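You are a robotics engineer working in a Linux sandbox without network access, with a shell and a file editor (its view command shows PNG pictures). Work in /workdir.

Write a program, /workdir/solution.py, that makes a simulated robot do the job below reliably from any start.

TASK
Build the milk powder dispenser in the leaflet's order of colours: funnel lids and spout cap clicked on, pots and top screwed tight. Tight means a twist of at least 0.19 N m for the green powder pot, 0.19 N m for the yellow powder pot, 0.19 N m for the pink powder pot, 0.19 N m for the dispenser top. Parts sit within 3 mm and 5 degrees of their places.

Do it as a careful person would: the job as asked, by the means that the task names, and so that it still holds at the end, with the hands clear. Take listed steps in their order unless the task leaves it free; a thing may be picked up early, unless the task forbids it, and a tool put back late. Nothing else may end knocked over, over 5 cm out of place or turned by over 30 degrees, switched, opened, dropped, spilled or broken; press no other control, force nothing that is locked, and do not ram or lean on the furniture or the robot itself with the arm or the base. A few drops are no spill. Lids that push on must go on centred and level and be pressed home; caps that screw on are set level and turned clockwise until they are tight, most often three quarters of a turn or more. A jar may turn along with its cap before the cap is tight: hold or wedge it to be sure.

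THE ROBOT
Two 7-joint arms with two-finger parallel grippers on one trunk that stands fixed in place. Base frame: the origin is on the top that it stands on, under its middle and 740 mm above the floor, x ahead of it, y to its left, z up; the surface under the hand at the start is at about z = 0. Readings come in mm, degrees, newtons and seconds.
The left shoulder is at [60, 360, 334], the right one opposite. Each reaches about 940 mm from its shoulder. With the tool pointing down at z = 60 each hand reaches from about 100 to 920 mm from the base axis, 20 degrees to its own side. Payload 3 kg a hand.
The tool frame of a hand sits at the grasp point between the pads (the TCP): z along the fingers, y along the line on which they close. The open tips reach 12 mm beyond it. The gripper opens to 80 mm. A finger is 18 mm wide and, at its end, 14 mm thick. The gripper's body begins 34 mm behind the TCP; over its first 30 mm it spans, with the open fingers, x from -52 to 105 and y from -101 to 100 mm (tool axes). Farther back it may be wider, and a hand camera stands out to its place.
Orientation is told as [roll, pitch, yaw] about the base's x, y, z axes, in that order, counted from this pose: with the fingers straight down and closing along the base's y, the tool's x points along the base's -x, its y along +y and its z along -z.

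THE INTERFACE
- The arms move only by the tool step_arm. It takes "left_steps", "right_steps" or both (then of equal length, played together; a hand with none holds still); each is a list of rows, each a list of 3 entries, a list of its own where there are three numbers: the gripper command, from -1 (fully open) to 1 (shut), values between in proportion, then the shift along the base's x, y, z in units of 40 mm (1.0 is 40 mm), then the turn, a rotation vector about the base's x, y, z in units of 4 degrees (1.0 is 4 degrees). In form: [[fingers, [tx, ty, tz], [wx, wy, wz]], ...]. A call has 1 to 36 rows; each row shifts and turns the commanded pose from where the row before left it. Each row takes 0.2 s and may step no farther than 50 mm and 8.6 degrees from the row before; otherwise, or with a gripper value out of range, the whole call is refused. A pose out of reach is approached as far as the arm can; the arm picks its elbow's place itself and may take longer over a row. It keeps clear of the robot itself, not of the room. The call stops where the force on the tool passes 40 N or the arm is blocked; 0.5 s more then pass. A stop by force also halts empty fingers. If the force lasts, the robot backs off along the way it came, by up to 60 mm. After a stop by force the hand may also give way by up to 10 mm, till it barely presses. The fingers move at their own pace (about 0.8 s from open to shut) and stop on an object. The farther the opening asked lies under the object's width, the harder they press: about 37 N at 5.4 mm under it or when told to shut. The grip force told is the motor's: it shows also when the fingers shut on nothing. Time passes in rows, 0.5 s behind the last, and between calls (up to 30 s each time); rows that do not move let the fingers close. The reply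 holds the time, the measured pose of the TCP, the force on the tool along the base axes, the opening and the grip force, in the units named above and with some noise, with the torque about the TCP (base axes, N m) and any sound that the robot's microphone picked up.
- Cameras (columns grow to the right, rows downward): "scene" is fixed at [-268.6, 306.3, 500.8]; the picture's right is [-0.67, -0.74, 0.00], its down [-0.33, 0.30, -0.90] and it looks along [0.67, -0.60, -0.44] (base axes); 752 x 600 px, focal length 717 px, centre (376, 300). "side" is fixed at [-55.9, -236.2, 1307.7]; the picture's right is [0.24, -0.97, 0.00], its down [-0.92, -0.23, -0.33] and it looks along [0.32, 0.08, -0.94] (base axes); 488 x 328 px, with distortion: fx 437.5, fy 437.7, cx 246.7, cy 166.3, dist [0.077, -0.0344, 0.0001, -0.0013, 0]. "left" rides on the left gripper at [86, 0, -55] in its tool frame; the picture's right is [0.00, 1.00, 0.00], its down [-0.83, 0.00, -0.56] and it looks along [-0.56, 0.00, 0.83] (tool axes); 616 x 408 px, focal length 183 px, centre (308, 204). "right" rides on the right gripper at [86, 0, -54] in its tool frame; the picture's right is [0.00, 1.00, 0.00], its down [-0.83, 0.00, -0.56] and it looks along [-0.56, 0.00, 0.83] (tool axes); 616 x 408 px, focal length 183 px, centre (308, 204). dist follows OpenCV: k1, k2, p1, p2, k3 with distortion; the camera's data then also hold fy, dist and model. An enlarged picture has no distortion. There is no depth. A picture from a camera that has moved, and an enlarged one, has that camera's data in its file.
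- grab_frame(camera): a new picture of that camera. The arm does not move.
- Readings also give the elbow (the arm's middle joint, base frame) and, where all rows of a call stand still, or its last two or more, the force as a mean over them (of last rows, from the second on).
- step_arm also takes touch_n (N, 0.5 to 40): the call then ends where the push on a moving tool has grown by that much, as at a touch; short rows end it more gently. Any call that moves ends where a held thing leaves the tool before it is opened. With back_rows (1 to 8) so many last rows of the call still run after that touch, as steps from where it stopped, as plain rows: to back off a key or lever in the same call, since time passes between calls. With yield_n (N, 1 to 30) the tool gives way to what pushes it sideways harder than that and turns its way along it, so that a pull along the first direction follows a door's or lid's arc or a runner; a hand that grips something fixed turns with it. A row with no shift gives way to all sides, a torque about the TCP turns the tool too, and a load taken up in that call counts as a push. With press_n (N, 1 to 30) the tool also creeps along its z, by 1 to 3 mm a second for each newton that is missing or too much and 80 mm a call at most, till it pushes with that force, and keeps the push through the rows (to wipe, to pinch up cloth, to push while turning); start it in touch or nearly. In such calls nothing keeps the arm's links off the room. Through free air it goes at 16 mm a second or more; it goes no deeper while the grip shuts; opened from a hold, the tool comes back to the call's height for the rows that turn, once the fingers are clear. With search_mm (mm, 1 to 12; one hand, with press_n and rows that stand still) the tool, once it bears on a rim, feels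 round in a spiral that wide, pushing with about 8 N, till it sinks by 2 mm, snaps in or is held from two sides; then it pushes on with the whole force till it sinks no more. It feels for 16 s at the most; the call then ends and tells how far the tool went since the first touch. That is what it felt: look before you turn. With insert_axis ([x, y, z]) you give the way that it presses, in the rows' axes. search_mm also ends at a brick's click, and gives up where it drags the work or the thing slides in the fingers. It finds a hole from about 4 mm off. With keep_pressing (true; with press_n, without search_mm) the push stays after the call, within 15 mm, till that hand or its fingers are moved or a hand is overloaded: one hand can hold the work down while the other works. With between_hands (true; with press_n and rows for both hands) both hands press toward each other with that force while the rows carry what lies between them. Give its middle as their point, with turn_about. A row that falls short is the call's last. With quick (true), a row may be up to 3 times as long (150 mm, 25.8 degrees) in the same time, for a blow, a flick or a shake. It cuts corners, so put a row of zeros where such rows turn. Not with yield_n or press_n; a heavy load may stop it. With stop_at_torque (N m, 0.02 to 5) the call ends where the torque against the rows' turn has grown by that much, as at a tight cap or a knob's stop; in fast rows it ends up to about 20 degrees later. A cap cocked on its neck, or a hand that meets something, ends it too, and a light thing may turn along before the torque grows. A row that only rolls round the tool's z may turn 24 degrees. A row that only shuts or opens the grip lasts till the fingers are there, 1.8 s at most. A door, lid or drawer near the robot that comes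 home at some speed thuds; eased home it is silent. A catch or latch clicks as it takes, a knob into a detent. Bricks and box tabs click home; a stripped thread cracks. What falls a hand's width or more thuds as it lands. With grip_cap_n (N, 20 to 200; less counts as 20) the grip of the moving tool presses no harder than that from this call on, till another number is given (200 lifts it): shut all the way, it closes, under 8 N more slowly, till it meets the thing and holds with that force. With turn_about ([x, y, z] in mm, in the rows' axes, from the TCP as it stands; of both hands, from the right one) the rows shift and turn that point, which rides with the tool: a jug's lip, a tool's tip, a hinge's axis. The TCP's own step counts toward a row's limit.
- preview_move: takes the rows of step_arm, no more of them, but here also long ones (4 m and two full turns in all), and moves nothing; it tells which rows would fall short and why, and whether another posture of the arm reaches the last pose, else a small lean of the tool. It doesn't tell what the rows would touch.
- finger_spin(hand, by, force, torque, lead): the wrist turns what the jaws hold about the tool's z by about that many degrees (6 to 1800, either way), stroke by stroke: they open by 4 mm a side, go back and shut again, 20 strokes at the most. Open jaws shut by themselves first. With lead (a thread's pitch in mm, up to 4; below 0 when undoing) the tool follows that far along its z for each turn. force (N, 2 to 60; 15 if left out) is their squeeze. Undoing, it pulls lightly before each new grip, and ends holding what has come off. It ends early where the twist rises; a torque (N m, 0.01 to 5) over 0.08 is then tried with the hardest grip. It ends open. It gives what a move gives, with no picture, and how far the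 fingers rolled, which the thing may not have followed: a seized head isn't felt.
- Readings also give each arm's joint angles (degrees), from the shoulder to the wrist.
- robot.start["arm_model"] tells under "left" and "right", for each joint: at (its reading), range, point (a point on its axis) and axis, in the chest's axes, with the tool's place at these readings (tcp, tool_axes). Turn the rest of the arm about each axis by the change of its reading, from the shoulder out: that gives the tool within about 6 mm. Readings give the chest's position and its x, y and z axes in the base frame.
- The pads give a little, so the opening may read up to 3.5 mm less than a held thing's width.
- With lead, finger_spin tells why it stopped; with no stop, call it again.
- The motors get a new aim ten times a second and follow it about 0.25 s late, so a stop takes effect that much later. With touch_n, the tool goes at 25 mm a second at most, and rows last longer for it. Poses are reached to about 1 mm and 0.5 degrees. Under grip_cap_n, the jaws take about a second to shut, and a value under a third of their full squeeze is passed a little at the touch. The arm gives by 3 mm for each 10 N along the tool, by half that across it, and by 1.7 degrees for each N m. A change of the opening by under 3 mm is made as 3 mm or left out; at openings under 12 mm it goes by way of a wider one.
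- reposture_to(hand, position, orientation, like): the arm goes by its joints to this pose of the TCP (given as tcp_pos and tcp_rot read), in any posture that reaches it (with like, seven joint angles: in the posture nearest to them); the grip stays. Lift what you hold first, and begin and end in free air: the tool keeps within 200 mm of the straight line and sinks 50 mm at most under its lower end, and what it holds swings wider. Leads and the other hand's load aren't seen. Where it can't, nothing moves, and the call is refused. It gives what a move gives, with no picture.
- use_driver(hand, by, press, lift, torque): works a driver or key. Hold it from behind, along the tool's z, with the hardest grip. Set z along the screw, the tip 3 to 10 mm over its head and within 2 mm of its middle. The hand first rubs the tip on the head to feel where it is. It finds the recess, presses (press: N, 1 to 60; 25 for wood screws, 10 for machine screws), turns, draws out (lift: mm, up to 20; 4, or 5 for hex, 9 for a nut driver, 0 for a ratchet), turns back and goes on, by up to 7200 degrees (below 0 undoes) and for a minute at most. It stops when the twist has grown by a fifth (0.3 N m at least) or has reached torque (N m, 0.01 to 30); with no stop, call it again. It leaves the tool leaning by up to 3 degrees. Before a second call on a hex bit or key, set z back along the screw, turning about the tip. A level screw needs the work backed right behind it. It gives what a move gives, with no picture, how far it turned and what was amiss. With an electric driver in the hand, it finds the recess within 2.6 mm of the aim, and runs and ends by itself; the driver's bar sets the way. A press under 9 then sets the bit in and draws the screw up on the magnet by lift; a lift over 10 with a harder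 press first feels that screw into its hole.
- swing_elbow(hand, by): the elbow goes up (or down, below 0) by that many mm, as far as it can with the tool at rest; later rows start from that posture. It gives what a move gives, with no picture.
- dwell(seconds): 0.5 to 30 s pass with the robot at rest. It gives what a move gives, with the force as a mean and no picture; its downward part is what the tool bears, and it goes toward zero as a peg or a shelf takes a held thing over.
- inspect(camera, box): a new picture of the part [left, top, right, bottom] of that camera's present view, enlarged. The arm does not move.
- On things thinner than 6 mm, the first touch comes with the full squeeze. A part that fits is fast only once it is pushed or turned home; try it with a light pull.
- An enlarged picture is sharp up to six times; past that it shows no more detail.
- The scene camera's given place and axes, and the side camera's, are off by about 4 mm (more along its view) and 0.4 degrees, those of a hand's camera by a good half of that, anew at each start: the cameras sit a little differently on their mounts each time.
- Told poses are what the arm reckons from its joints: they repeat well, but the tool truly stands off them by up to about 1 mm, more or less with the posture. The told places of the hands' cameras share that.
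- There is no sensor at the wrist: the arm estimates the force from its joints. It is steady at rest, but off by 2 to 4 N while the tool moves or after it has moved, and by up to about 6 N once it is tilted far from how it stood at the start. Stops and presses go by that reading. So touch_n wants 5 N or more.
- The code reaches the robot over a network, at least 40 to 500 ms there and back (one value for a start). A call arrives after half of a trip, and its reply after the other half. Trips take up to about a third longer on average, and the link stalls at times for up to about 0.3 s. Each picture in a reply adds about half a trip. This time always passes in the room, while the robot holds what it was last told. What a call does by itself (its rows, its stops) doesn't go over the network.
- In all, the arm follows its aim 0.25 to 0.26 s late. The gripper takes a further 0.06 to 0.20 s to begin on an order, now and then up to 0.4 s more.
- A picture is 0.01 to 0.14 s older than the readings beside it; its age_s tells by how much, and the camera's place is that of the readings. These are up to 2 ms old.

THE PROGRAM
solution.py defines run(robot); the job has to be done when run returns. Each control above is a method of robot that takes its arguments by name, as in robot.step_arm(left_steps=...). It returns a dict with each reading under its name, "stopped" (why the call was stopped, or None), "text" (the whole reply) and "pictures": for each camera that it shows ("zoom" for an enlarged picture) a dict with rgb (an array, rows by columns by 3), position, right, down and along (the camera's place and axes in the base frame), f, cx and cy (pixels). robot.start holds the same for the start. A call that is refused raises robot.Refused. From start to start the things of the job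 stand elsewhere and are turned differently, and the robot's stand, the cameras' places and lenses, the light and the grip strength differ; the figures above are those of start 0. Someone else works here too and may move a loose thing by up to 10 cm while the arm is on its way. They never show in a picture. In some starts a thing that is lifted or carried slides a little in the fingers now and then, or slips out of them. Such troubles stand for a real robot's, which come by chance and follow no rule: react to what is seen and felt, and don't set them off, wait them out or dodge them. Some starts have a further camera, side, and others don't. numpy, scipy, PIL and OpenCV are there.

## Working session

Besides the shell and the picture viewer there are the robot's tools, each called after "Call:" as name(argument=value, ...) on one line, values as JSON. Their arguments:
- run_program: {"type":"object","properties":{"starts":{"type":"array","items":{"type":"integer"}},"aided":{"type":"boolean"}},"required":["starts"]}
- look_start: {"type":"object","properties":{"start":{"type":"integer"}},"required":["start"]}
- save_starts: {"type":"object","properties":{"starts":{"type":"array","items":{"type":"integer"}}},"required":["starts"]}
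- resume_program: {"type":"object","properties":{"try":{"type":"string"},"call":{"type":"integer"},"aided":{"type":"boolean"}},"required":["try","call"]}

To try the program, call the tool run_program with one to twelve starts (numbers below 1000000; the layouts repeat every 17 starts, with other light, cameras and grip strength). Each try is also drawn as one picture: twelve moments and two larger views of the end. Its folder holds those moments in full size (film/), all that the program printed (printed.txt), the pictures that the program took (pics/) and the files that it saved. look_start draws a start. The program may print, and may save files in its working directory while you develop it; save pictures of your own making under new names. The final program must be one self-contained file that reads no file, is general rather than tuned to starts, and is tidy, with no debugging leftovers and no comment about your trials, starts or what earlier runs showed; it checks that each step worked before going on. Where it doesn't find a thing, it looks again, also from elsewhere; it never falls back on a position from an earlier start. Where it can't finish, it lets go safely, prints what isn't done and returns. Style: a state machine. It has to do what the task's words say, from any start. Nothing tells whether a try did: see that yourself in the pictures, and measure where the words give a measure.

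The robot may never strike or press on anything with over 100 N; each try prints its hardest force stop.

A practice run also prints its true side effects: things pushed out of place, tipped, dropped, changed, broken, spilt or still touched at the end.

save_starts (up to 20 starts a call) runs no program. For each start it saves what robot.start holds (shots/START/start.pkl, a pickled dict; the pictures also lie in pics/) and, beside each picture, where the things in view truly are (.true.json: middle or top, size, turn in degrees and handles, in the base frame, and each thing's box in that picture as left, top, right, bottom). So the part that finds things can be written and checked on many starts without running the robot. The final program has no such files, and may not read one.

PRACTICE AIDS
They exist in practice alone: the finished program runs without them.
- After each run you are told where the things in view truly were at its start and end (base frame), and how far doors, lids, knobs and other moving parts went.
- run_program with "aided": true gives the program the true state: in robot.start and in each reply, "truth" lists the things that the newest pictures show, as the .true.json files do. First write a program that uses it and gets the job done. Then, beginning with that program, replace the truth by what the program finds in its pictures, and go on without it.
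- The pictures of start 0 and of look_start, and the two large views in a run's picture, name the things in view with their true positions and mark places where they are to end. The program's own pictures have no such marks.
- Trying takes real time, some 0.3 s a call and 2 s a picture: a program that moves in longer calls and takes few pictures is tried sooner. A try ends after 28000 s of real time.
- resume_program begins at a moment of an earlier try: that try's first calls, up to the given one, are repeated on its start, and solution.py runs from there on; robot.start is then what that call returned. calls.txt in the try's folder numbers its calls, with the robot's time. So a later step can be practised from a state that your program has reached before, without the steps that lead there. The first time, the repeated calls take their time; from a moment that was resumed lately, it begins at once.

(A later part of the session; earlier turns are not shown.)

View /workdir/tmp/sheet_scene.png

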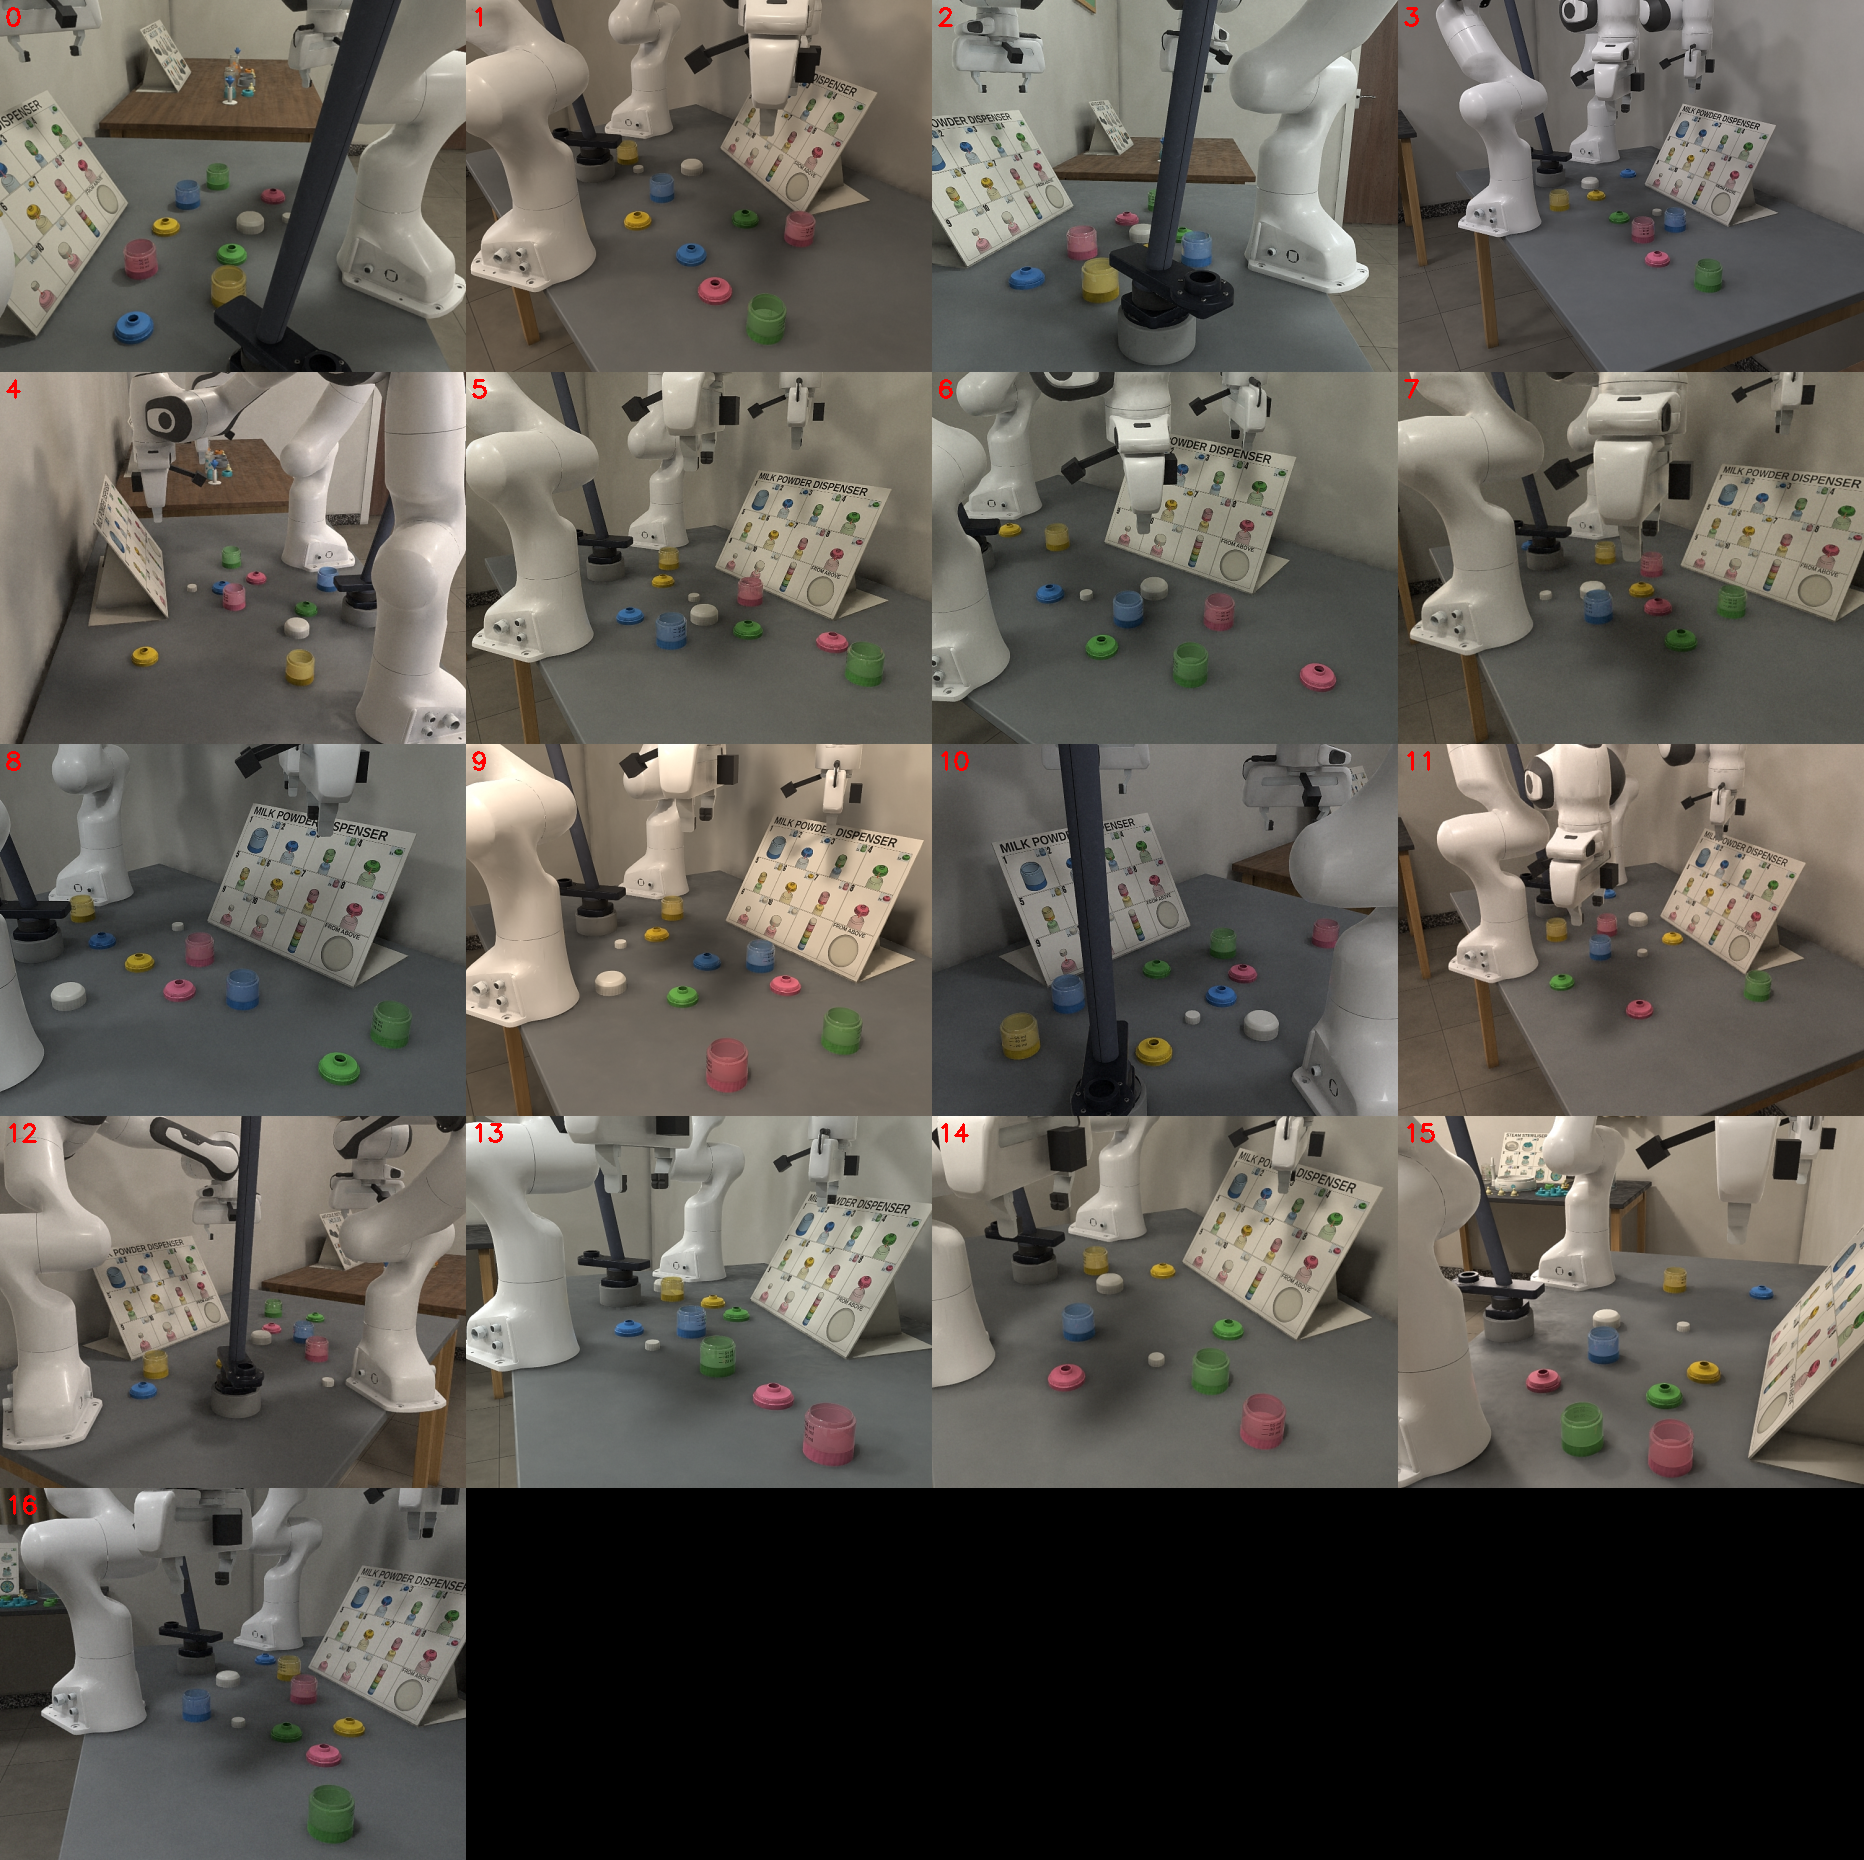

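View /workdir/tmp/sheet_side.png

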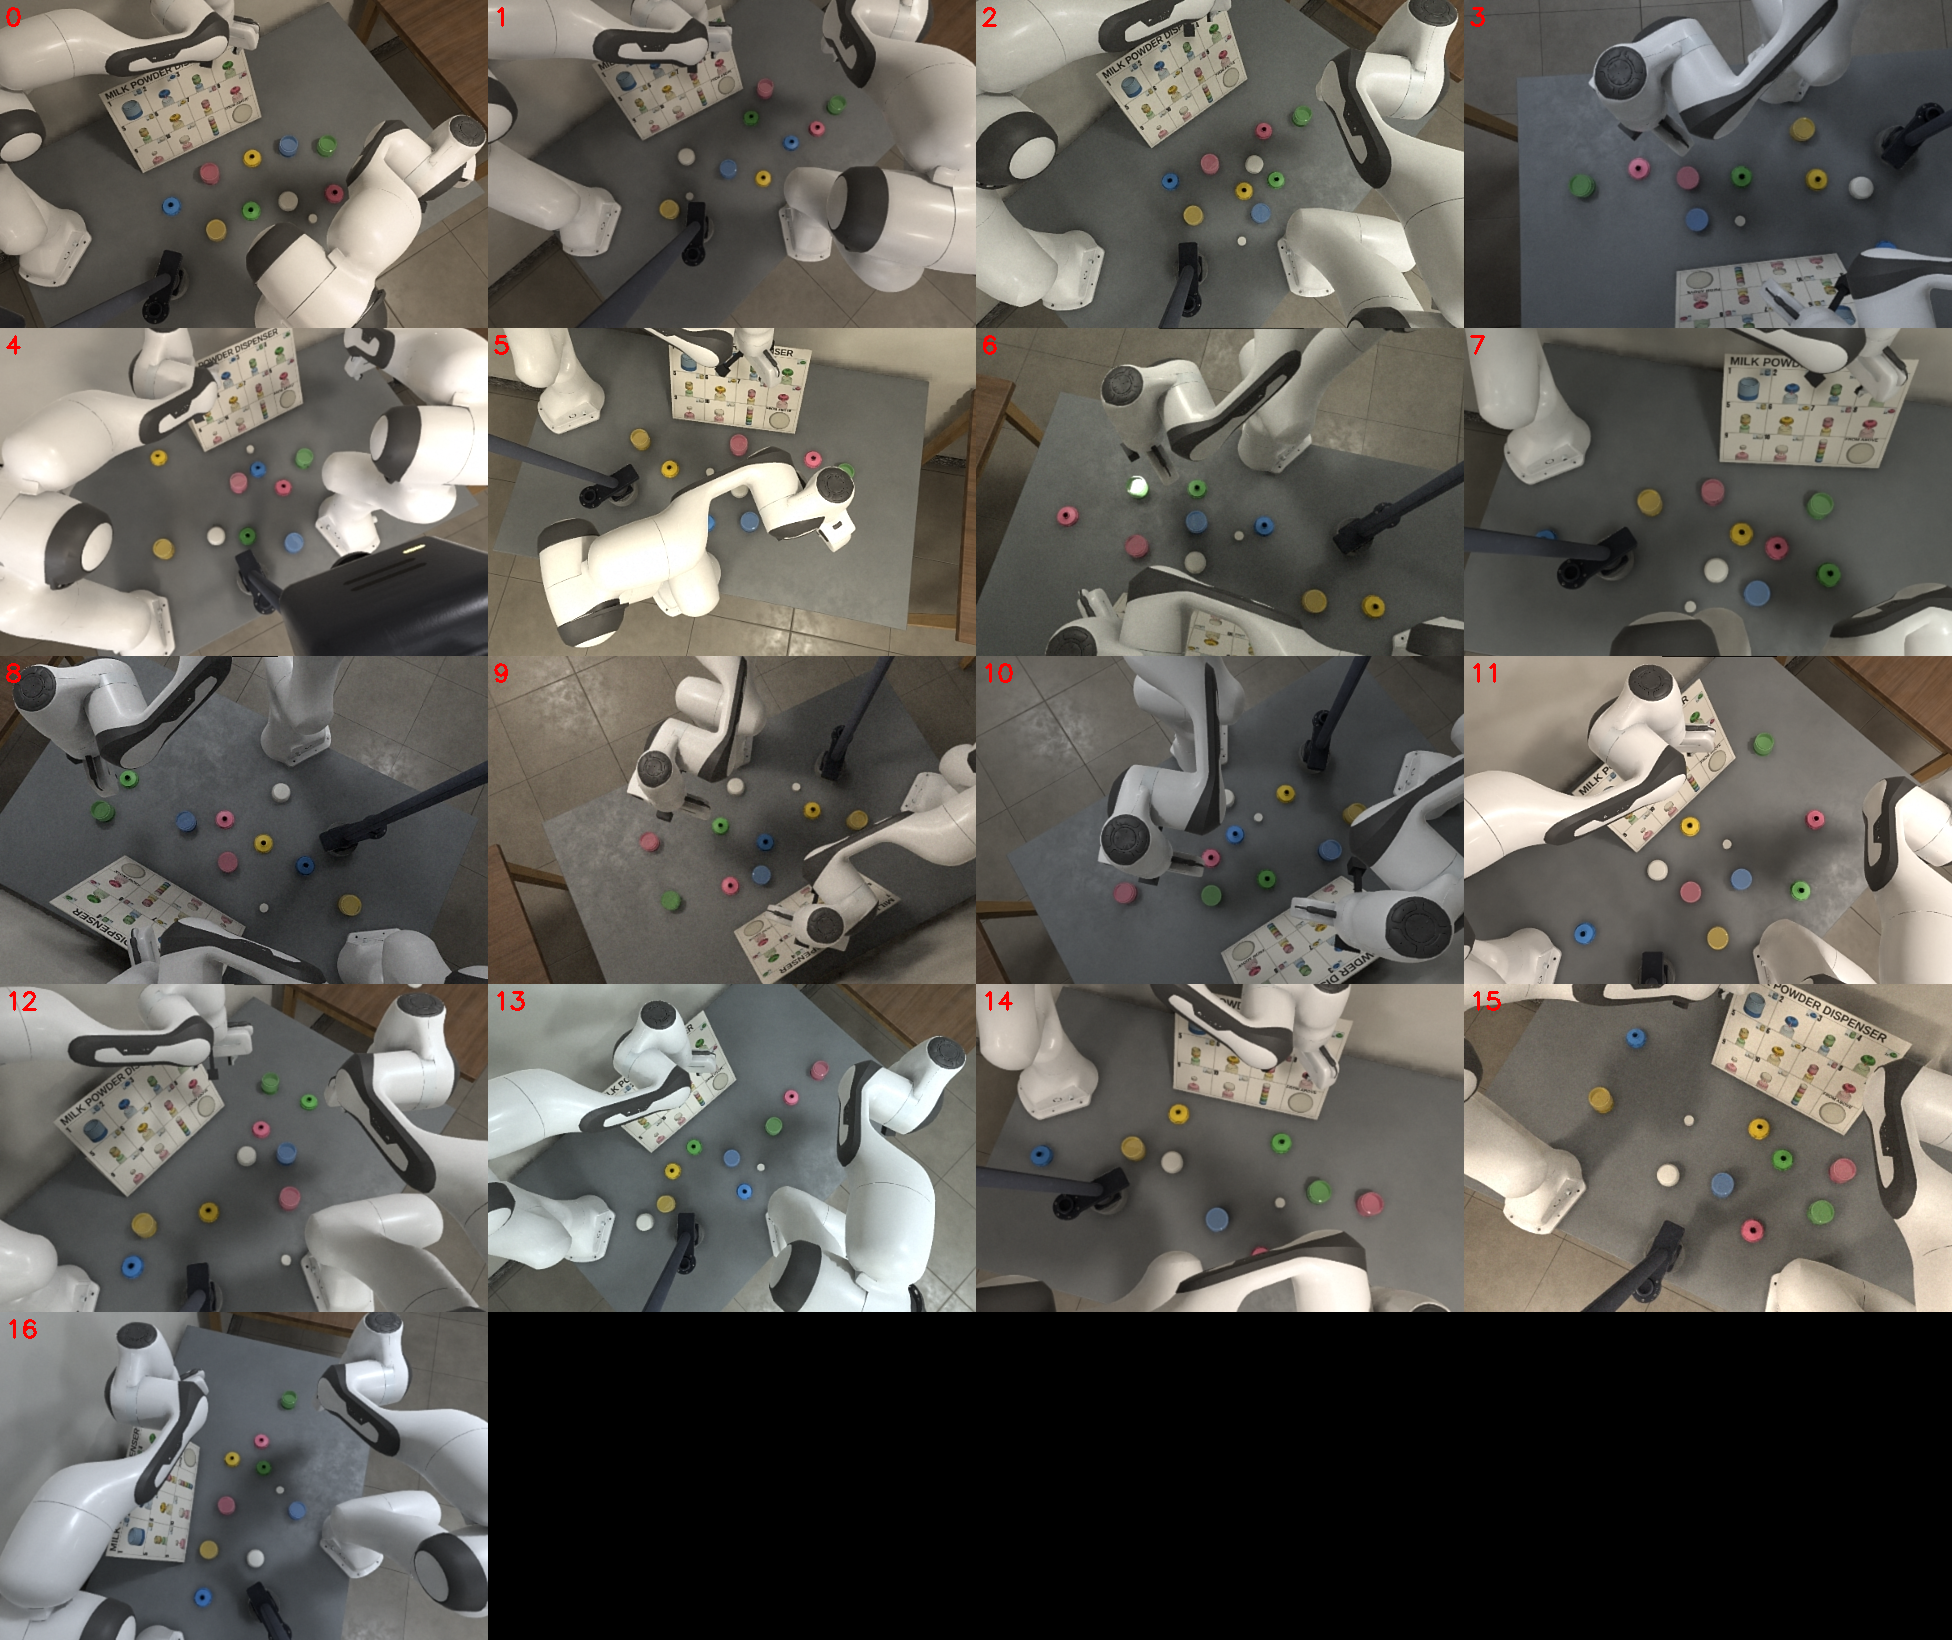

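```bash
cd /workdir && cat > solution.py <<'E'
import numpy as np
def run(robot):
    print([m for m in dir(robot) if not m.startswith('_')])
    T={t['name']:t for t in robot.start['truth']} if isinstance(robot.start['truth'],list) else robot.start['truth']
    print(T)
    r=robot.inspect(camera='scene',box=[330,90,680,400])
    print(r['text'], {k:(v if k!='rgb' else v.shape) for k,v in r['pictures']['zoom'].items()})
    for box in ([360,330,450,420],[250,360,330,420],[290,300,350,340],[60,370,160,440],[570,400,690,560]):
        r=robot.inspect(camera='scene',box=box)
        print({k:(v if k!='rgb' else v.shape) for k,v in r['pictures']['zoom'].items()})
    r=robot.inspect(camera='right',box=[300,50,500,200])
    print({k:(v if k!='rgb' else v.shape) for k,v in r['pictures']['zoom'].items()})
    r=robot.step_arm(right_steps=[[-1,[0,0,0],[0,0,0]]])
    print(r['text'], list(r['pictures']), list(r))
    r=robot.preview_move(right_steps=[[-1,[-5,5,-5],[0,0,0]]])
    print(r)
E
```

```text
(no output)
```

Call:
run_program(starts=[8], aided=true)

```text
start 8: the program ran to its end; ended at 3 s after 9 calls; force stops 0; side effects: none; picture: runs/002_start8/film.png
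truly, at the start (base frame, mm): blue powder pot middle [428.0, -190.0, 26.0], turned 136.0 degrees; blue funnel lid middle [123.0, 44.0, 12.0], turned 137.0 degrees; green powder pot middle [658.0, -294.0, 26.0], turned -72.0 degrees; green funnel lid middle [563.0, -376.0, 12.0], turned -155.0 degrees; yellow powder pot middle [41.0, 188.0, 26.0], turned -40.0 degrees; yellow funnel lid middle [223.0, -57.0, 12.0], turned 120.0 degrees; pink powder pot middle [342.0, -34.0, 26.0], turned 88.0 degrees; pink funnel lid middle [314.0, -164.0, 12.0], turned -87.0 degrees; spout cap middle [280.0, 124.0, 6.0], turned -98.0 degrees; dispenser top middle [122.0, -193.0, 14.0], turned -140.0 degrees; dispenser leaflet middle [560.0, 71.0, 133.0], turned -47.0 degrees
truly, at the end (base frame, mm): blue powder pot middle [428.0, -190.0, 26.0], turned 136.0 degrees; blue funnel lid middle [123.0, 44.0, 12.0], turned 137.0 degrees; green powder pot middle [658.0, -294.0, 26.0], turned -72.0 degrees; green funnel lid middle [563.0, -376.0, 12.0], turned -155.0 degrees; yellow powder pot middle [41.0, 188.0, 26.0], turned -40.0 degrees; yellow funnel lid middle [223.0, -57.0, 12.0], turned 120.0 degrees; pink powder pot middle [342.0, -34.0, 26.0], turned 88.0 degrees; pink funnel lid middle [314.0, -164.0, 12.0], turned -87.0 degrees; spout cap middle [280.0, 124.0, 6.0], turned -98.0 degrees; dispenser top middle [122.0, -193.0, 14.0], turned -140.0 degrees; dispenser leaflet middle [560.0, 71.0, 133.0], turned -47.0 degrees
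n force: [0.1, 0.42, 0.22]
right_moment: [-0.05, 0.02, -0.08]
right_grip_width: 79.9
right_finger_force: 0.1
right_joint angles: [2.9, -14.5, 4.1, 132.3, 1.1, 62.1, 6.3]
right_elbow: [60.8, -354.0, 661.2]
right joints allow a turn about the tool's z of: [120.0, -220.0]
chest position: [-0.1, 0.1, 334.1]
chest axes: [[1.0, 0.0, 0.0], [0.0, 1.0, 0.0], [0.0, 0.0, 1.0]] [] ['stopped', 'text', 'time', 'left_tcp_pos', 'left_tcp_rot', 'left_wrist_force', 'left_mean force', 'left_moment', 'left_grip_width', 'left_finger_force', 'left_joint angles', 'left_elbow', 'right_tcp_pos', 'right_tcp_rot', 'right_wrist_force', 'right_mean force', 'right_moment', 'right_grip_width', 'right_finger_force', 'right_joint angles', 'right_elbow', "right joints allow a turn about the tool's z of", 'chest position', 'chest axes', 'truth', 'pictures']
{'stopped': None, 'text': 'every row is in reach', 'every row is in reach': '', 'truth': [{'name': 'blue powder pot', 'centre': [428.0, -190.0, 26.0], 'size': [58.0, 58.0, 52.0], 'yaw': 136.0, 'tilt': 0, 'foot_top_z': [0.0, 52.0]}, {'name': 'blue funnel lid', 'centre': [123.0, 44.0, 12.0], 'size': [58.0, 58.0, 24.0], 'yaw': 137.0, 'tilt': 0, 'foot_top_z': [0.0, 24.0]}, {'name': 'green powder pot', 'centre': [658.0, -294.0, 26.0], 'size': [58.0, 58.0, 52.0], 'yaw': -72.0, 'tilt': 0, 'foot_top_z': [0.0, 52.0]}, {'name': 'green funnel lid', 'centre': [563.0, -376.0, 12.0], 'size': [58.0, 58.0, 24.0], 'yaw': -155.0, 'tilt': 0, 'foot_top_z': [0.0, 24.0]}, {'name': 'yellow powder pot', 'centre': [41.0, 188.0, 26.0], 'size': [58.0, 58.0, 52.0], 'yaw': -40.0, 'tilt': 0, 'foot_top_z': [0.0, 52.0]}, {'name': 'yellow funnel lid', 'centre': [223.0, -57.0, 12.0], 'size': [58.0, 58.0, 24.0], 'yaw': 120.0, 'tilt': 0, 'foot_top_z': [0.0, 24.0]}, {'name': 'pink powder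 pot', 'centre': [342.0, -34.0, 26.0], 'size': [58.0, 58.0, 52.0], 'yaw': 88.0, 'tilt': 0, 'foot_top_z': [0.0, 52.0]}, {'name': 'pink funnel lid', 'centre': [314.0, -164.0, 12.0], 'size': [58.0, 58.0, 24.0], 'yaw': -87.0, 'tilt': 0, 'foot_top_z': [0.0, 24.0]}, {'name': 'spout cap', 'centre': [280.0, 124.0, 6.0], 'size': [27.0, 27.0, 12.0], 'yaw': -98.0, 'tilt': 0, 'foot_top_z': [0.0, 12.0]}, {'name': 'dispenser top', 'centre': [122.0, -193.0, 14.0], 'size': [58.0, 58.0, 28.0], 'yaw': -140.0, 'tilt': 0, 'foot_top_z': [0.0, 28.0]}, {'name': 'dispenser leaflet', 'centre': [560.0, 71.0, 133.0], 'size': [420.0, 193.0, 265.0], 'yaw': -47.0, 'tilt': 0, 'foot_top_z': [0.0, 265.0]}], 'pictures': {}}
```

```bash
cd /workdir && ls -R runs/002_start8 | head -60; cat runs/002_start8/calls.txt; cut -c1-400 runs/002_start8/printed.txt
```

```text
runs/002_start8:
calls.txt
film
film.png
pics
printed.txt
solution.py

runs/002_start8/film:
00_0s.png
01_0s.png
02_0s.png
03_0s.png
04_0s.png
05_0s.png
06_3s.png
07_3s.png
08_3s.png
09_3s.png
10_3s.png
11_3s.png

runs/002_start8/pics:
000_left.json
000_left.png
000_right.json
000_right.png
000_scene.json
000_scene.png
000_side.json
000_side.png
001_zoom.json
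001_zoom.png
002_zoom.json
002_zoom.png
003_zoom.json
003_zoom.png
004_zoom.json
004_zoom.png
005_zoom.json
005_zoom.png
006_zoom.json
006_zoom.png
007_zoom.json
007_zoom.png
1 0.1 s inspect
2 0.4 s inspect
3 0.7 s inspect
4 0.9 s inspect
5 1.2 s inspect
6 1.5 s inspect
7 1.8 s inspect
8 2.8 s step_arm
9 3.0 s preview_move
['Refused', 'start']
{'blue powder pot': {'name': 'blue powder pot', 'centre': [428.0, -190.0, 26.0], 'size': [58.0, 58.0, 52.0], 'yaw': 136.0, 'tilt': 0, 'foot_top_z': [0.0, 52.0]}, 'blue funnel lid': {'name': 'blue funnel lid', 'centre': [123.0, 44.0, 12.0], 'size': [58.0, 58.0, 24.0], 'yaw': 137.0, 'tilt': 0, 'foot_top_z': [0.0, 24.0]}, 'green powder pot': {'name': 'green powder pot', 'centre': [658.0, -294.0, 26.0
1.94 times; it has an f, cx and cy of its own {'position': array([ 417.7, -960.5,  482.3]), 'right': array([ 1.    , -0.0015,  0.    ]), 'down': array([-6.000e-04, -4.120e-01, -9.112e-01]), 'along': array([ 0.0014,  0.9112, -0.412 ]), 'f': 1577.1, 'cx': 126.3, 'cy': 406.5, 'age_s': 0.1, 'rgb': (600, 752, 3)}
{'position': array([ 417.7, -960.5,  482.3]), 'right': array([ 1.    , -0.0015,  0.    ]), 'down': array([-6.000e-04, -4.120e-01, -9.112e-01]), 'along': array([ 0.0014,  0.9112, -0.412 ]), 'f': 5432.4, 'cx': 182.7, 'cy': -200.0, 'age_s': 0.114, 'rgb': (600, 752, 3)}
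{'position': array([ 417.7, -960.5,  482.3]), 'right': array([ 1.    , -0.0015,  0.    ]), 'down': array([-6.000e-04, -4.120e-01, -9.112e-01]), 'along': array([ 0.0014,  0.9112, -0.412 ]), 'f': 7659.7, 'cx': 1184.4, 'cy': -546.0, 'age_s': 0.108, 'rgb': (600, 752, 3)}
{'position': array([ 417.7, -960.5,  482.3]), 'right': array([ 1.    , -0.0015,  0.    ]), 'down': array([-6.000e-04, -4.120e-01, -9.112e-01]), 'along': array([ 0.0014,  0.9112, -0.412 ]), 'f': 10212.9, 'cx': 1077.9, 'cy': 49.3, 'age_s': 0.123, 'rgb': (600, 752, 3)}
{'position': array([ 417.7, -960.5,  482.3]), 'right': array([ 1.    , -0.0015,  0.    ]), 'down': array([-6.000e-04, -4.120e-01, -9.112e-01]), 'along': array([ 0.0014,  0.9112, -0.412 ]), 'f': 6127.7, 'cx': 2376.3, 'cy': -489.6, 'age_s': 0.08, 'rgb': (600, 752, 3)}
{'position': array([ 417.7, -960.5,  482.3]), 'right': array([ 1.    , -0.0015,  0.    ]), 'down': array([-6.000e-04, -4.120e-01, -9.112e-01]), 'along': array([ 0.0014,  0.9112, -0.412 ]), 'f': 3055.7, 'cx': -576.5, 'cy': -375.0, 'age_s': 0.095, 'rgb': (600, 752, 3)}
{'position': array([ 438.8, -302.3,  401. ]), 'right': array([-0.0017,  1.    ,  0.0012]), 'down': array([8.270e-01, 7.000e-04, 5.621e-01]), 'along': array([ 0.5621,  0.0019, -0.827 ]), 'f': 499.0, 'cx': 57.8, 'cy': 418.9, 'age_s': 0.024, 'rgb': (408, 616, 3)}
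time: 2.8
left_tcp_pos: [533.3, 171.1, 316.6]
left_tcp_rot: [0.0, 0.0, 0.0]
left_wrist_force: [0.0, 0.0, -0.1]
left_mean force: [0.01, 0.01, -0.04]
left_moment: [0.0, 0.0, -0.01]
left_grip_width: 79.9
left_finger_force: 0.0
left_joint angles: [15.9, -5.5, 5.8, 127.4, 0.6, 58.1, 21.3]
left_elbow: [107.1, 337.8, 656.0]
right_tcp_pos: [523.4, -300.9, 346.7]
right_tcp_rot: [0.0, 0.0, 0.1]
right_wrist_force: [0.1, 0.5, 0.2]
right_mean force: [0.1, 0.42, 0.22]
right_moment: [-0.05, 0.02, -0.08]
right_grip_width: 79.9
right_finger_force: 0.1
right_joint angles: [2.9, -14.5, 4.1, 132.3, 1.1, 62.1, 6.3]
right_elbow: [60.8, -354.0, 661.2]
right joints allow a turn about the tool's z of: [120.0, -220.0]
chest position: [-0.1, 0.1, 334.1]
chest axes: [[1.0, 0.0, 0.0], [0.0, 1.0, 0.0], [0.0, 0.0, 1.0]] [] ['stopped', 'text', 'time', 'left_tcp_pos', 'left_tcp_rot', 'left_wrist_force', 'left_mean force', 'left_moment', 'left_grip_width', 'left_finger_force', 'left_joint angles', 'left_elbow', 'right_tcp_pos', 'right_tcp_rot', 'right_wrist_force', 'right_mean force', 'right_moment', 'right_grip_width', 'right_finger_force', 'right_join
{'stopped': None, 'text': 'every row is in reach', 'every row is in reach': '', 'truth': [{'name': 'blue powder pot', 'centre': [428.0, -190.0, 26.0], 'size': [58.0, 58.0, 52.0], 'yaw': 136.0, 'tilt': 0, 'foot_top_z': [0.0, 52.0]}, {'name': 'blue funnel lid', 'centre': [123.0, 44.0, 12.0], 'size': [58.0, 58.0, 24.0], 'yaw': 137.0, 'tilt': 0, 'foot_top_z': [0.0, 24.0]}, {'name': 'green powder pot',
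```

```bash
cd /workdir && cat > tmp/mont.py <<'E'
import sys,cv2,numpy as np
def mont(files,out,cols=3,w=500,label=True):
    ims=[]
    for f in files:
        im=cv2.imread(f) if isinstance(f,str) else f
        im=cv2.resize(im,(w,int(im.shape[0]*w/im.shape[1])),interpolation=cv2.INTER_AREA)
        if label and isinstance(f,str): cv2.putText(im,f.split('/')[-1][:-4],(5,18),0,0.55,(0,0,255),2)
        ims.append(im)
    H=max(i.shape[0] for i in ims)
    ims=[np.vstack([i,np.zeros((H-i.shape[0],w,3),np.uint8)]) for i in ims]
    while len(ims)%cols: ims.append(ims[0]*0)
    cv2.imwrite(out,np.vstack([np.hstack(ims[i:i+cols]) for i in range(0,len(ims),cols)]))
if __name__=='__main__':
    mont(sys.argv[4:],sys.argv[1],int(sys.argv[2]),int(sys.argv[3]))
E
python3 tmp/mont.py tmp/m.png 3 520 runs/002_start8/pics/00[2-7]_zoom.png
```

```text
(no output)
```

View /workdir/runs/002_start8/pics/001_zoom.png

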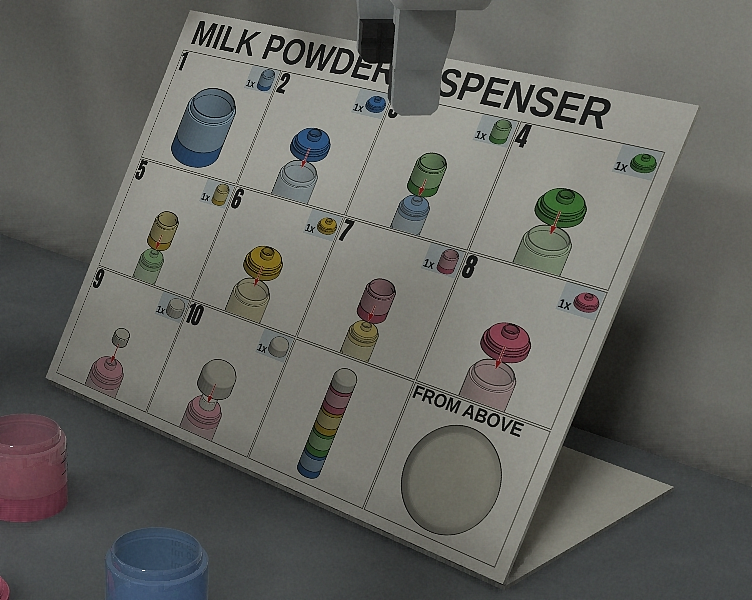

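View /workdir/tmp/m.png

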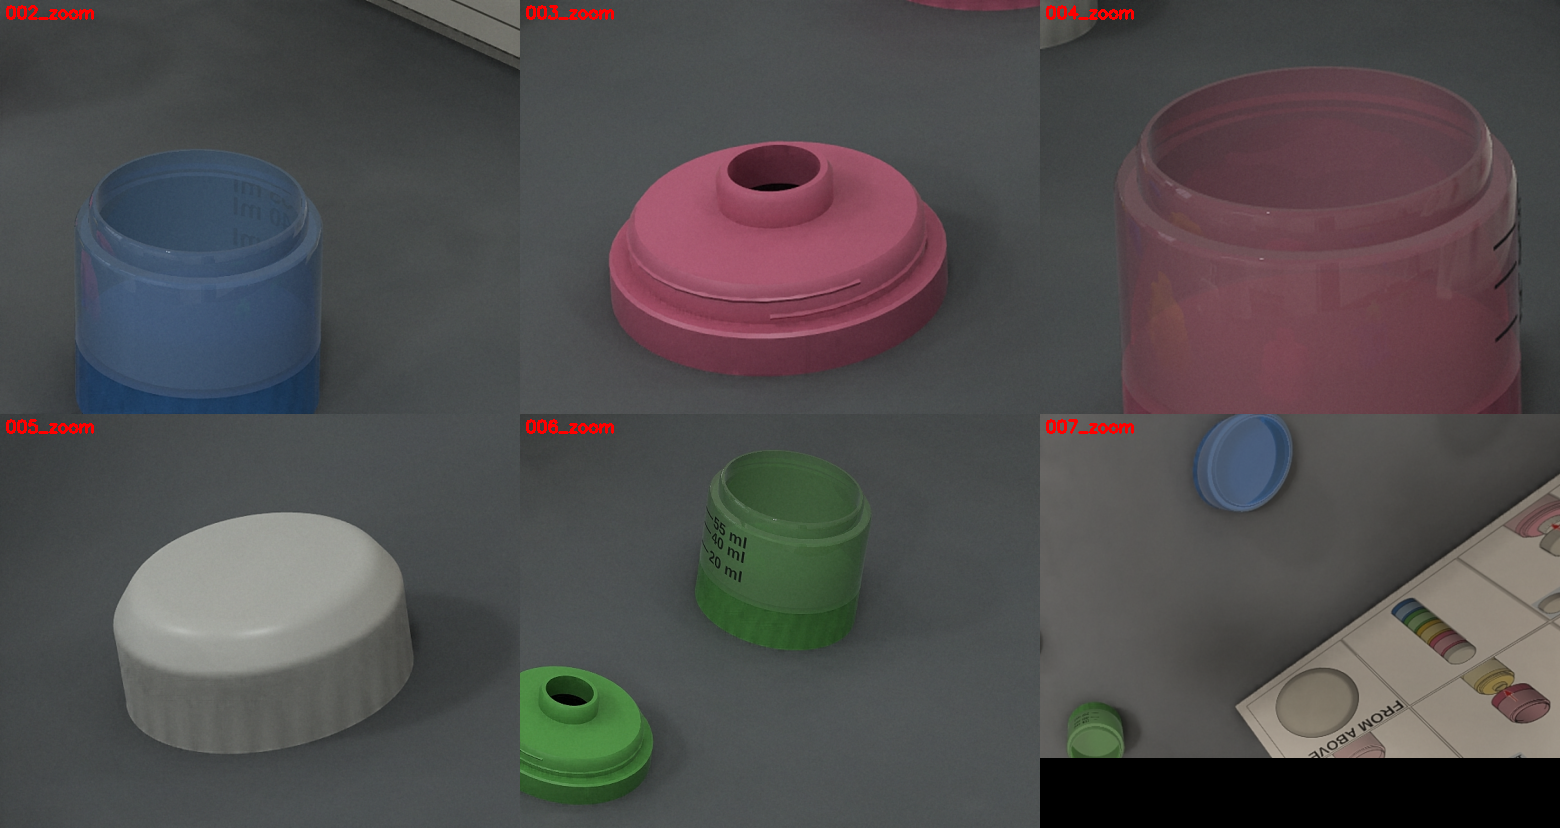

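```bash
cd /workdir && cat > tmp/prof.py <<'E'
import json,cv2,numpy as np,sys
from scipy.optimize import least_squares
def load(p):
    c=json.load(open(p+'.json')); c={k:np.array(v) if isinstance(v,list) else v for k,v in c.items()}
    c['rgb']=cv2.imread(p+'.png')[:,:,::-1].copy(); return c
def proj(c,P):
    d=np.asarray(P,float)-c['position']; z=d@c['along']
    return np.stack([c['cx']+c['f']*(d@c['right'])/z,c['cy']+c['f']*(d@c['down'])/z],-1)
def ray(c,u,v): return c['along']+(u-c['cx'])/c['f']*c['right']+(v-c['cy'])/c['f']*c['down']
def onz(c,u,v,z):
    r=ray(c,u,v); return c['position']+r*(z-c['position'][2])/r[2]
def unwrap(c,xy,r,z,ang):
    pass
if __name__=='__main__':
    for n in (3,4,5):
        c=load(f'runs/002_start8/pics/00{n}_zoom')
        im=cv2.resize(c['rgb'][:,:,::-1],None,fx=1.4,fy=1.4,interpolation=cv2.INTER_CUBIC)
        im=cv2.convertScaleAbs(im,alpha=1.5)
        cv2.imwrite(f'tmp/p{n}.png',im)
E
cat > solution.py <<'E'
import numpy as np
def proj(c,P):
    d=np.asarray(P,float)-c['position']; z=d@c['along']
    return np.array([c['cx']+c['f']*(d@c['right'])/z,c['cy']+c['f']*(d@c['down'])/z]),z
def run(robot):
    T={t['name']:t for t in robot.start['truth']}
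    c=robot.start['pictures']['scene']
    for n in ('pink powder pot','green powder pot','pink funnel lid','green funnel lid','spout cap','dispenser top'):
        p,z=proj(c,T[n]['centre'])
        h=max(50,42*c['f']/z)
        r=robot.inspect(camera='scene',box=[p[0]-h*1.25,p[1]-h,p[0]+h*1.25,p[1]+h])
    p,z=proj(c,[0,0,70])
    r=robot.inspect(camera='scene',box=[p[0]-125,p[1]-100,p[0]+125,p[1]+100])
E
```

```text
(no output)
```

Call:
run_program(starts=[13,15], aided=true)

```text
start 13: the program ran to its end; ended at 2 s after 7 calls; force stops 0; side effects: none; picture: runs/003_start13/film.png
truly, at the start (base frame, mm): blue powder pot middle [261.0, -145.0, 26.0], turned 72.0 degrees; blue funnel lid middle [144.0, -191.0, 12.0], turned 83.0 degrees; green powder pot middle [381.0, -297.0, 26.0], turned 51.0 degrees; green funnel lid middle [305.0, -6.0, 12.0], turned -179.0 degrees; yellow powder pot middle [100.0, 83.0, 26.0], turned -154.0 degrees; yellow funnel lid middle [217.0, 70.0, 12.0], turned -60.0 degrees; pink powder pot middle [594.0, -471.0, 26.0], turned -54.0 degrees; pink funnel lid middle [496.0, -367.0, 12.0], turned -33.0 degrees; spout cap middle [232.0, -251.0, 6.0], turned -48.0 degrees; dispenser top middle [37.0, 158.0, 14.0], turned -15.0 degrees; dispenser leaflet middle [496.0, 60.0, 133.0], turned -48.0 degrees
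truly, at the end (base frame, mm): blue powder pot middle [261.0, -145.0, 26.0], turned 72.0 degrees; blue funnel lid middle [144.0, -191.0, 12.0], turned 83.0 degrees; green powder pot middle [381.0, -297.0, 26.0], turned 51.0 degrees; green funnel lid middle [305.0, -6.0, 12.0], turned -179.0 degrees; yellow powder pot middle [100.0, 83.0, 26.0], turned -154.0 degrees; yellow funnel lid middle [217.0, 70.0, 12.0], turned -60.0 degrees; pink powder pot middle [594.0, -471.0, 26.0], turned -54.0 degrees; pink funnel lid middle [496.0, -367.0, 12.0], turned -33.0 degrees; spout cap middle [232.0, -251.0, 6.0], turned -48.0 degrees; dispenser top middle [37.0, 158.0, 14.0], turned -15.0 degrees; dispenser leaflet middle [496.0, 60.0, 133.0], turned -48.0 degrees

start 15: the program ran to its end; ended at 1 s after 7 calls; force stops 0; side effects: none; picture: runs/003_start15/film.png
truly, at the start (base frame, mm): blue powder pot middle [217.0, -60.0, 26.0], turned -115.0 degrees; blue funnel lid middle [510.0, 345.0, 12.0], turned -80.0 degrees; green powder pot middle [257.0, -317.0, 26.0], turned -165.0 degrees; green funnel lid middle [350.0, -178.0, 12.0], turned -73.0 degrees; yellow powder pot middle [295.0, 339.0, 26.0], turned 45.0 degrees; yellow funnel lid middle [405.0, -87.0, 12.0], turned 120.0 degrees; pink powder pot middle [382.0, -330.0, 26.0], turned 97.0 degrees; pink funnel lid middle [144.0, -178.0, 12.0], turned 45.0 degrees; spout cap middle [346.0, 99.0, 6.0], turned -85.0 degrees; dispenser top middle [184.0, 83.0, 14.0], turned 5.0 degrees; dispenser leaflet middle [601.0, -105.0, 133.0], turned -96.0 degrees
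truly, at the end (base frame, mm): blue powder pot middle [217.0, -60.0, 26.0], turned -115.0 degrees; blue funnel lid middle [510.0, 345.0, 12.0], turned -80.0 degrees; green powder pot middle [257.0, -317.0, 26.0], turned -165.0 degrees; green funnel lid middle [350.0, -178.0, 12.0], turned -73.0 degrees; yellow powder pot middle [295.0, 339.0, 26.0], turned 45.0 degrees; yellow funnel lid middle [405.0, -87.0, 12.0], turned 120.0 degrees; pink powder pot middle [382.0, -330.0, 26.0], turned 97.0 degrees; pink funnel lid middle [144.0, -178.0, 12.0], turned 45.0 degrees; spout cap middle [346.0, 99.0, 6.0], turned -85.0 degrees; dispenser top middle [184.0, 83.0, 14.0], turned 5.0 degrees; dispenser leaflet middle [601.0, -105.0, 133.0], turned -96.0 degrees
```

```bash
cd /workdir && python3 tmp/mont.py tmp/m.png 2 752 runs/003_start13/pics/00{1,3,5,7}_zoom.png
```

```text
(no output)
```

View /workdir/tmp/m.png

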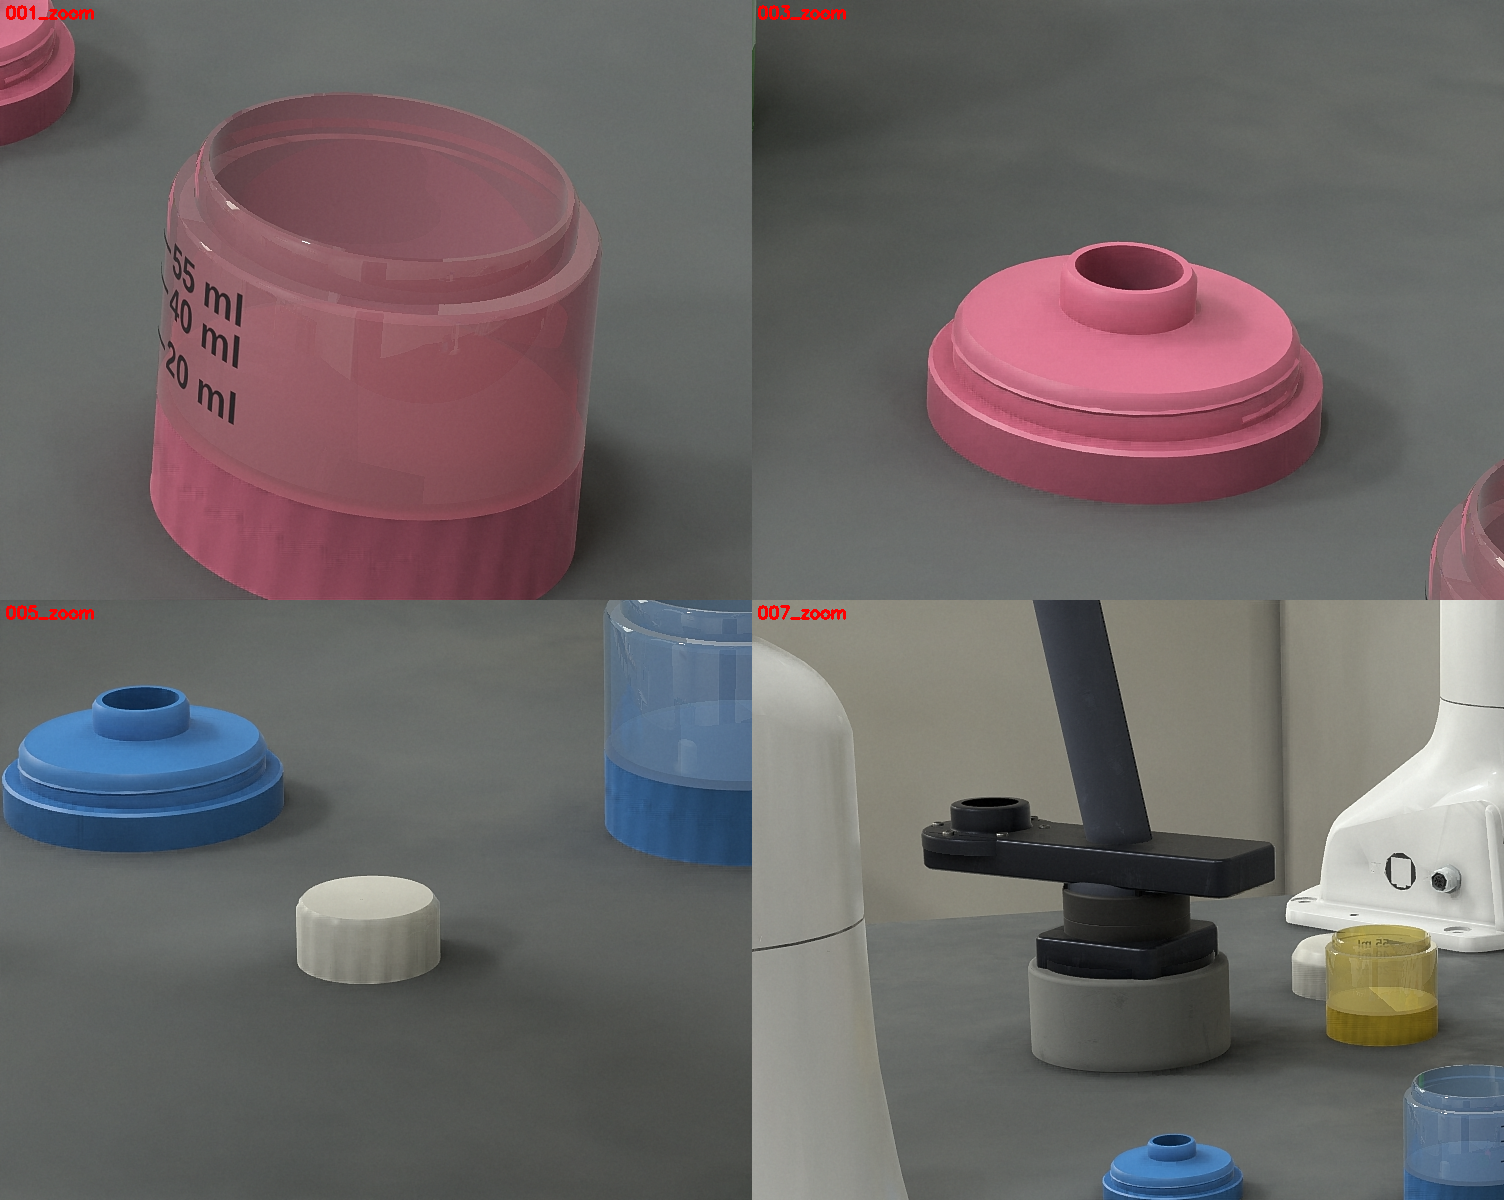

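```bash
cd /workdir && ls runs && cat > tmp/prof2.py <<'E'
import sys; sys.path.insert(0,'tmp')
from prof import *
from mont import mont
def circ(xy,r,z,n=200):
    a=np.linspace(0,2*np.pi,n); return np.stack([xy[0]+r*np.cos(a),xy[1]+r*np.sin(a),np.full(n,z)],1)
def measure(p,xy,R,left,right,bottom,pts):
    c=load(p)
    def res(q):
        out=[]
        cc=dict(c); cc['cx']=c['cx']+q[0]; cc['cy']=c['cy']+q[1]
        b=proj(cc,circ(xy,R,0,2000)); 
        return [b[:,0].min()-left,b[:,0].max()-right,b[:,1].max()-bottom]
    s=least_squares(res,[0,0]); c['cx']+=s.x[0]; c['cy']+=s.x[1]
    print(p,'res',s.fun.round(1))
    for name,(l,r,b) in pts.items():
        def rr(q):
            e=proj(c,circ(xy,q[0],q[1],2000)); return [(e[:,0].max()-e[:,0].min())-(r-l),e[:,1].max()-b]
        s=least_squares(rr,[20,10]); print('  ',name,s.x.round(2))
measure('runs/003_start13/pics/003_zoom',(496,-367),29,175,570,504,{'skirt top':(176,570,457),'flange':(180,566,450),'thread base':(202,546,437),'thread top':(205,543,403),'spout base':(308,445,334),'spout bead':(308,445,305),'spout top':(316,437,292),'hole':(324,430,289)})
measure('runs/003_start13/pics/005_zoom',(232,-251),13.5,296,440,384,{'side top':(296,440,330),'top':(303,434,319)})
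E
python3 tmp/prof2.py
```

```text
002_start8
003_start13
003_start15
runs/003_start13/pics/003_zoom res [ 1.7 -1.7  0. ]
   skirt top [29.1   7.47]
   flange [28.5   8.27]
   thread base [25.4   8.79]
   thread top [24.91 13.91]
   spout base [10.09 17.81]
   spout bead [10.07 22.43]
   spout top [ 8.89 23.95]
   hole [ 7.79 23.93]
runs/003_start13/pics/005_zoom res [ 1.2 -1.2  0. ]
   side top [13.7  10.89]
   top [12.45 12.63]
```

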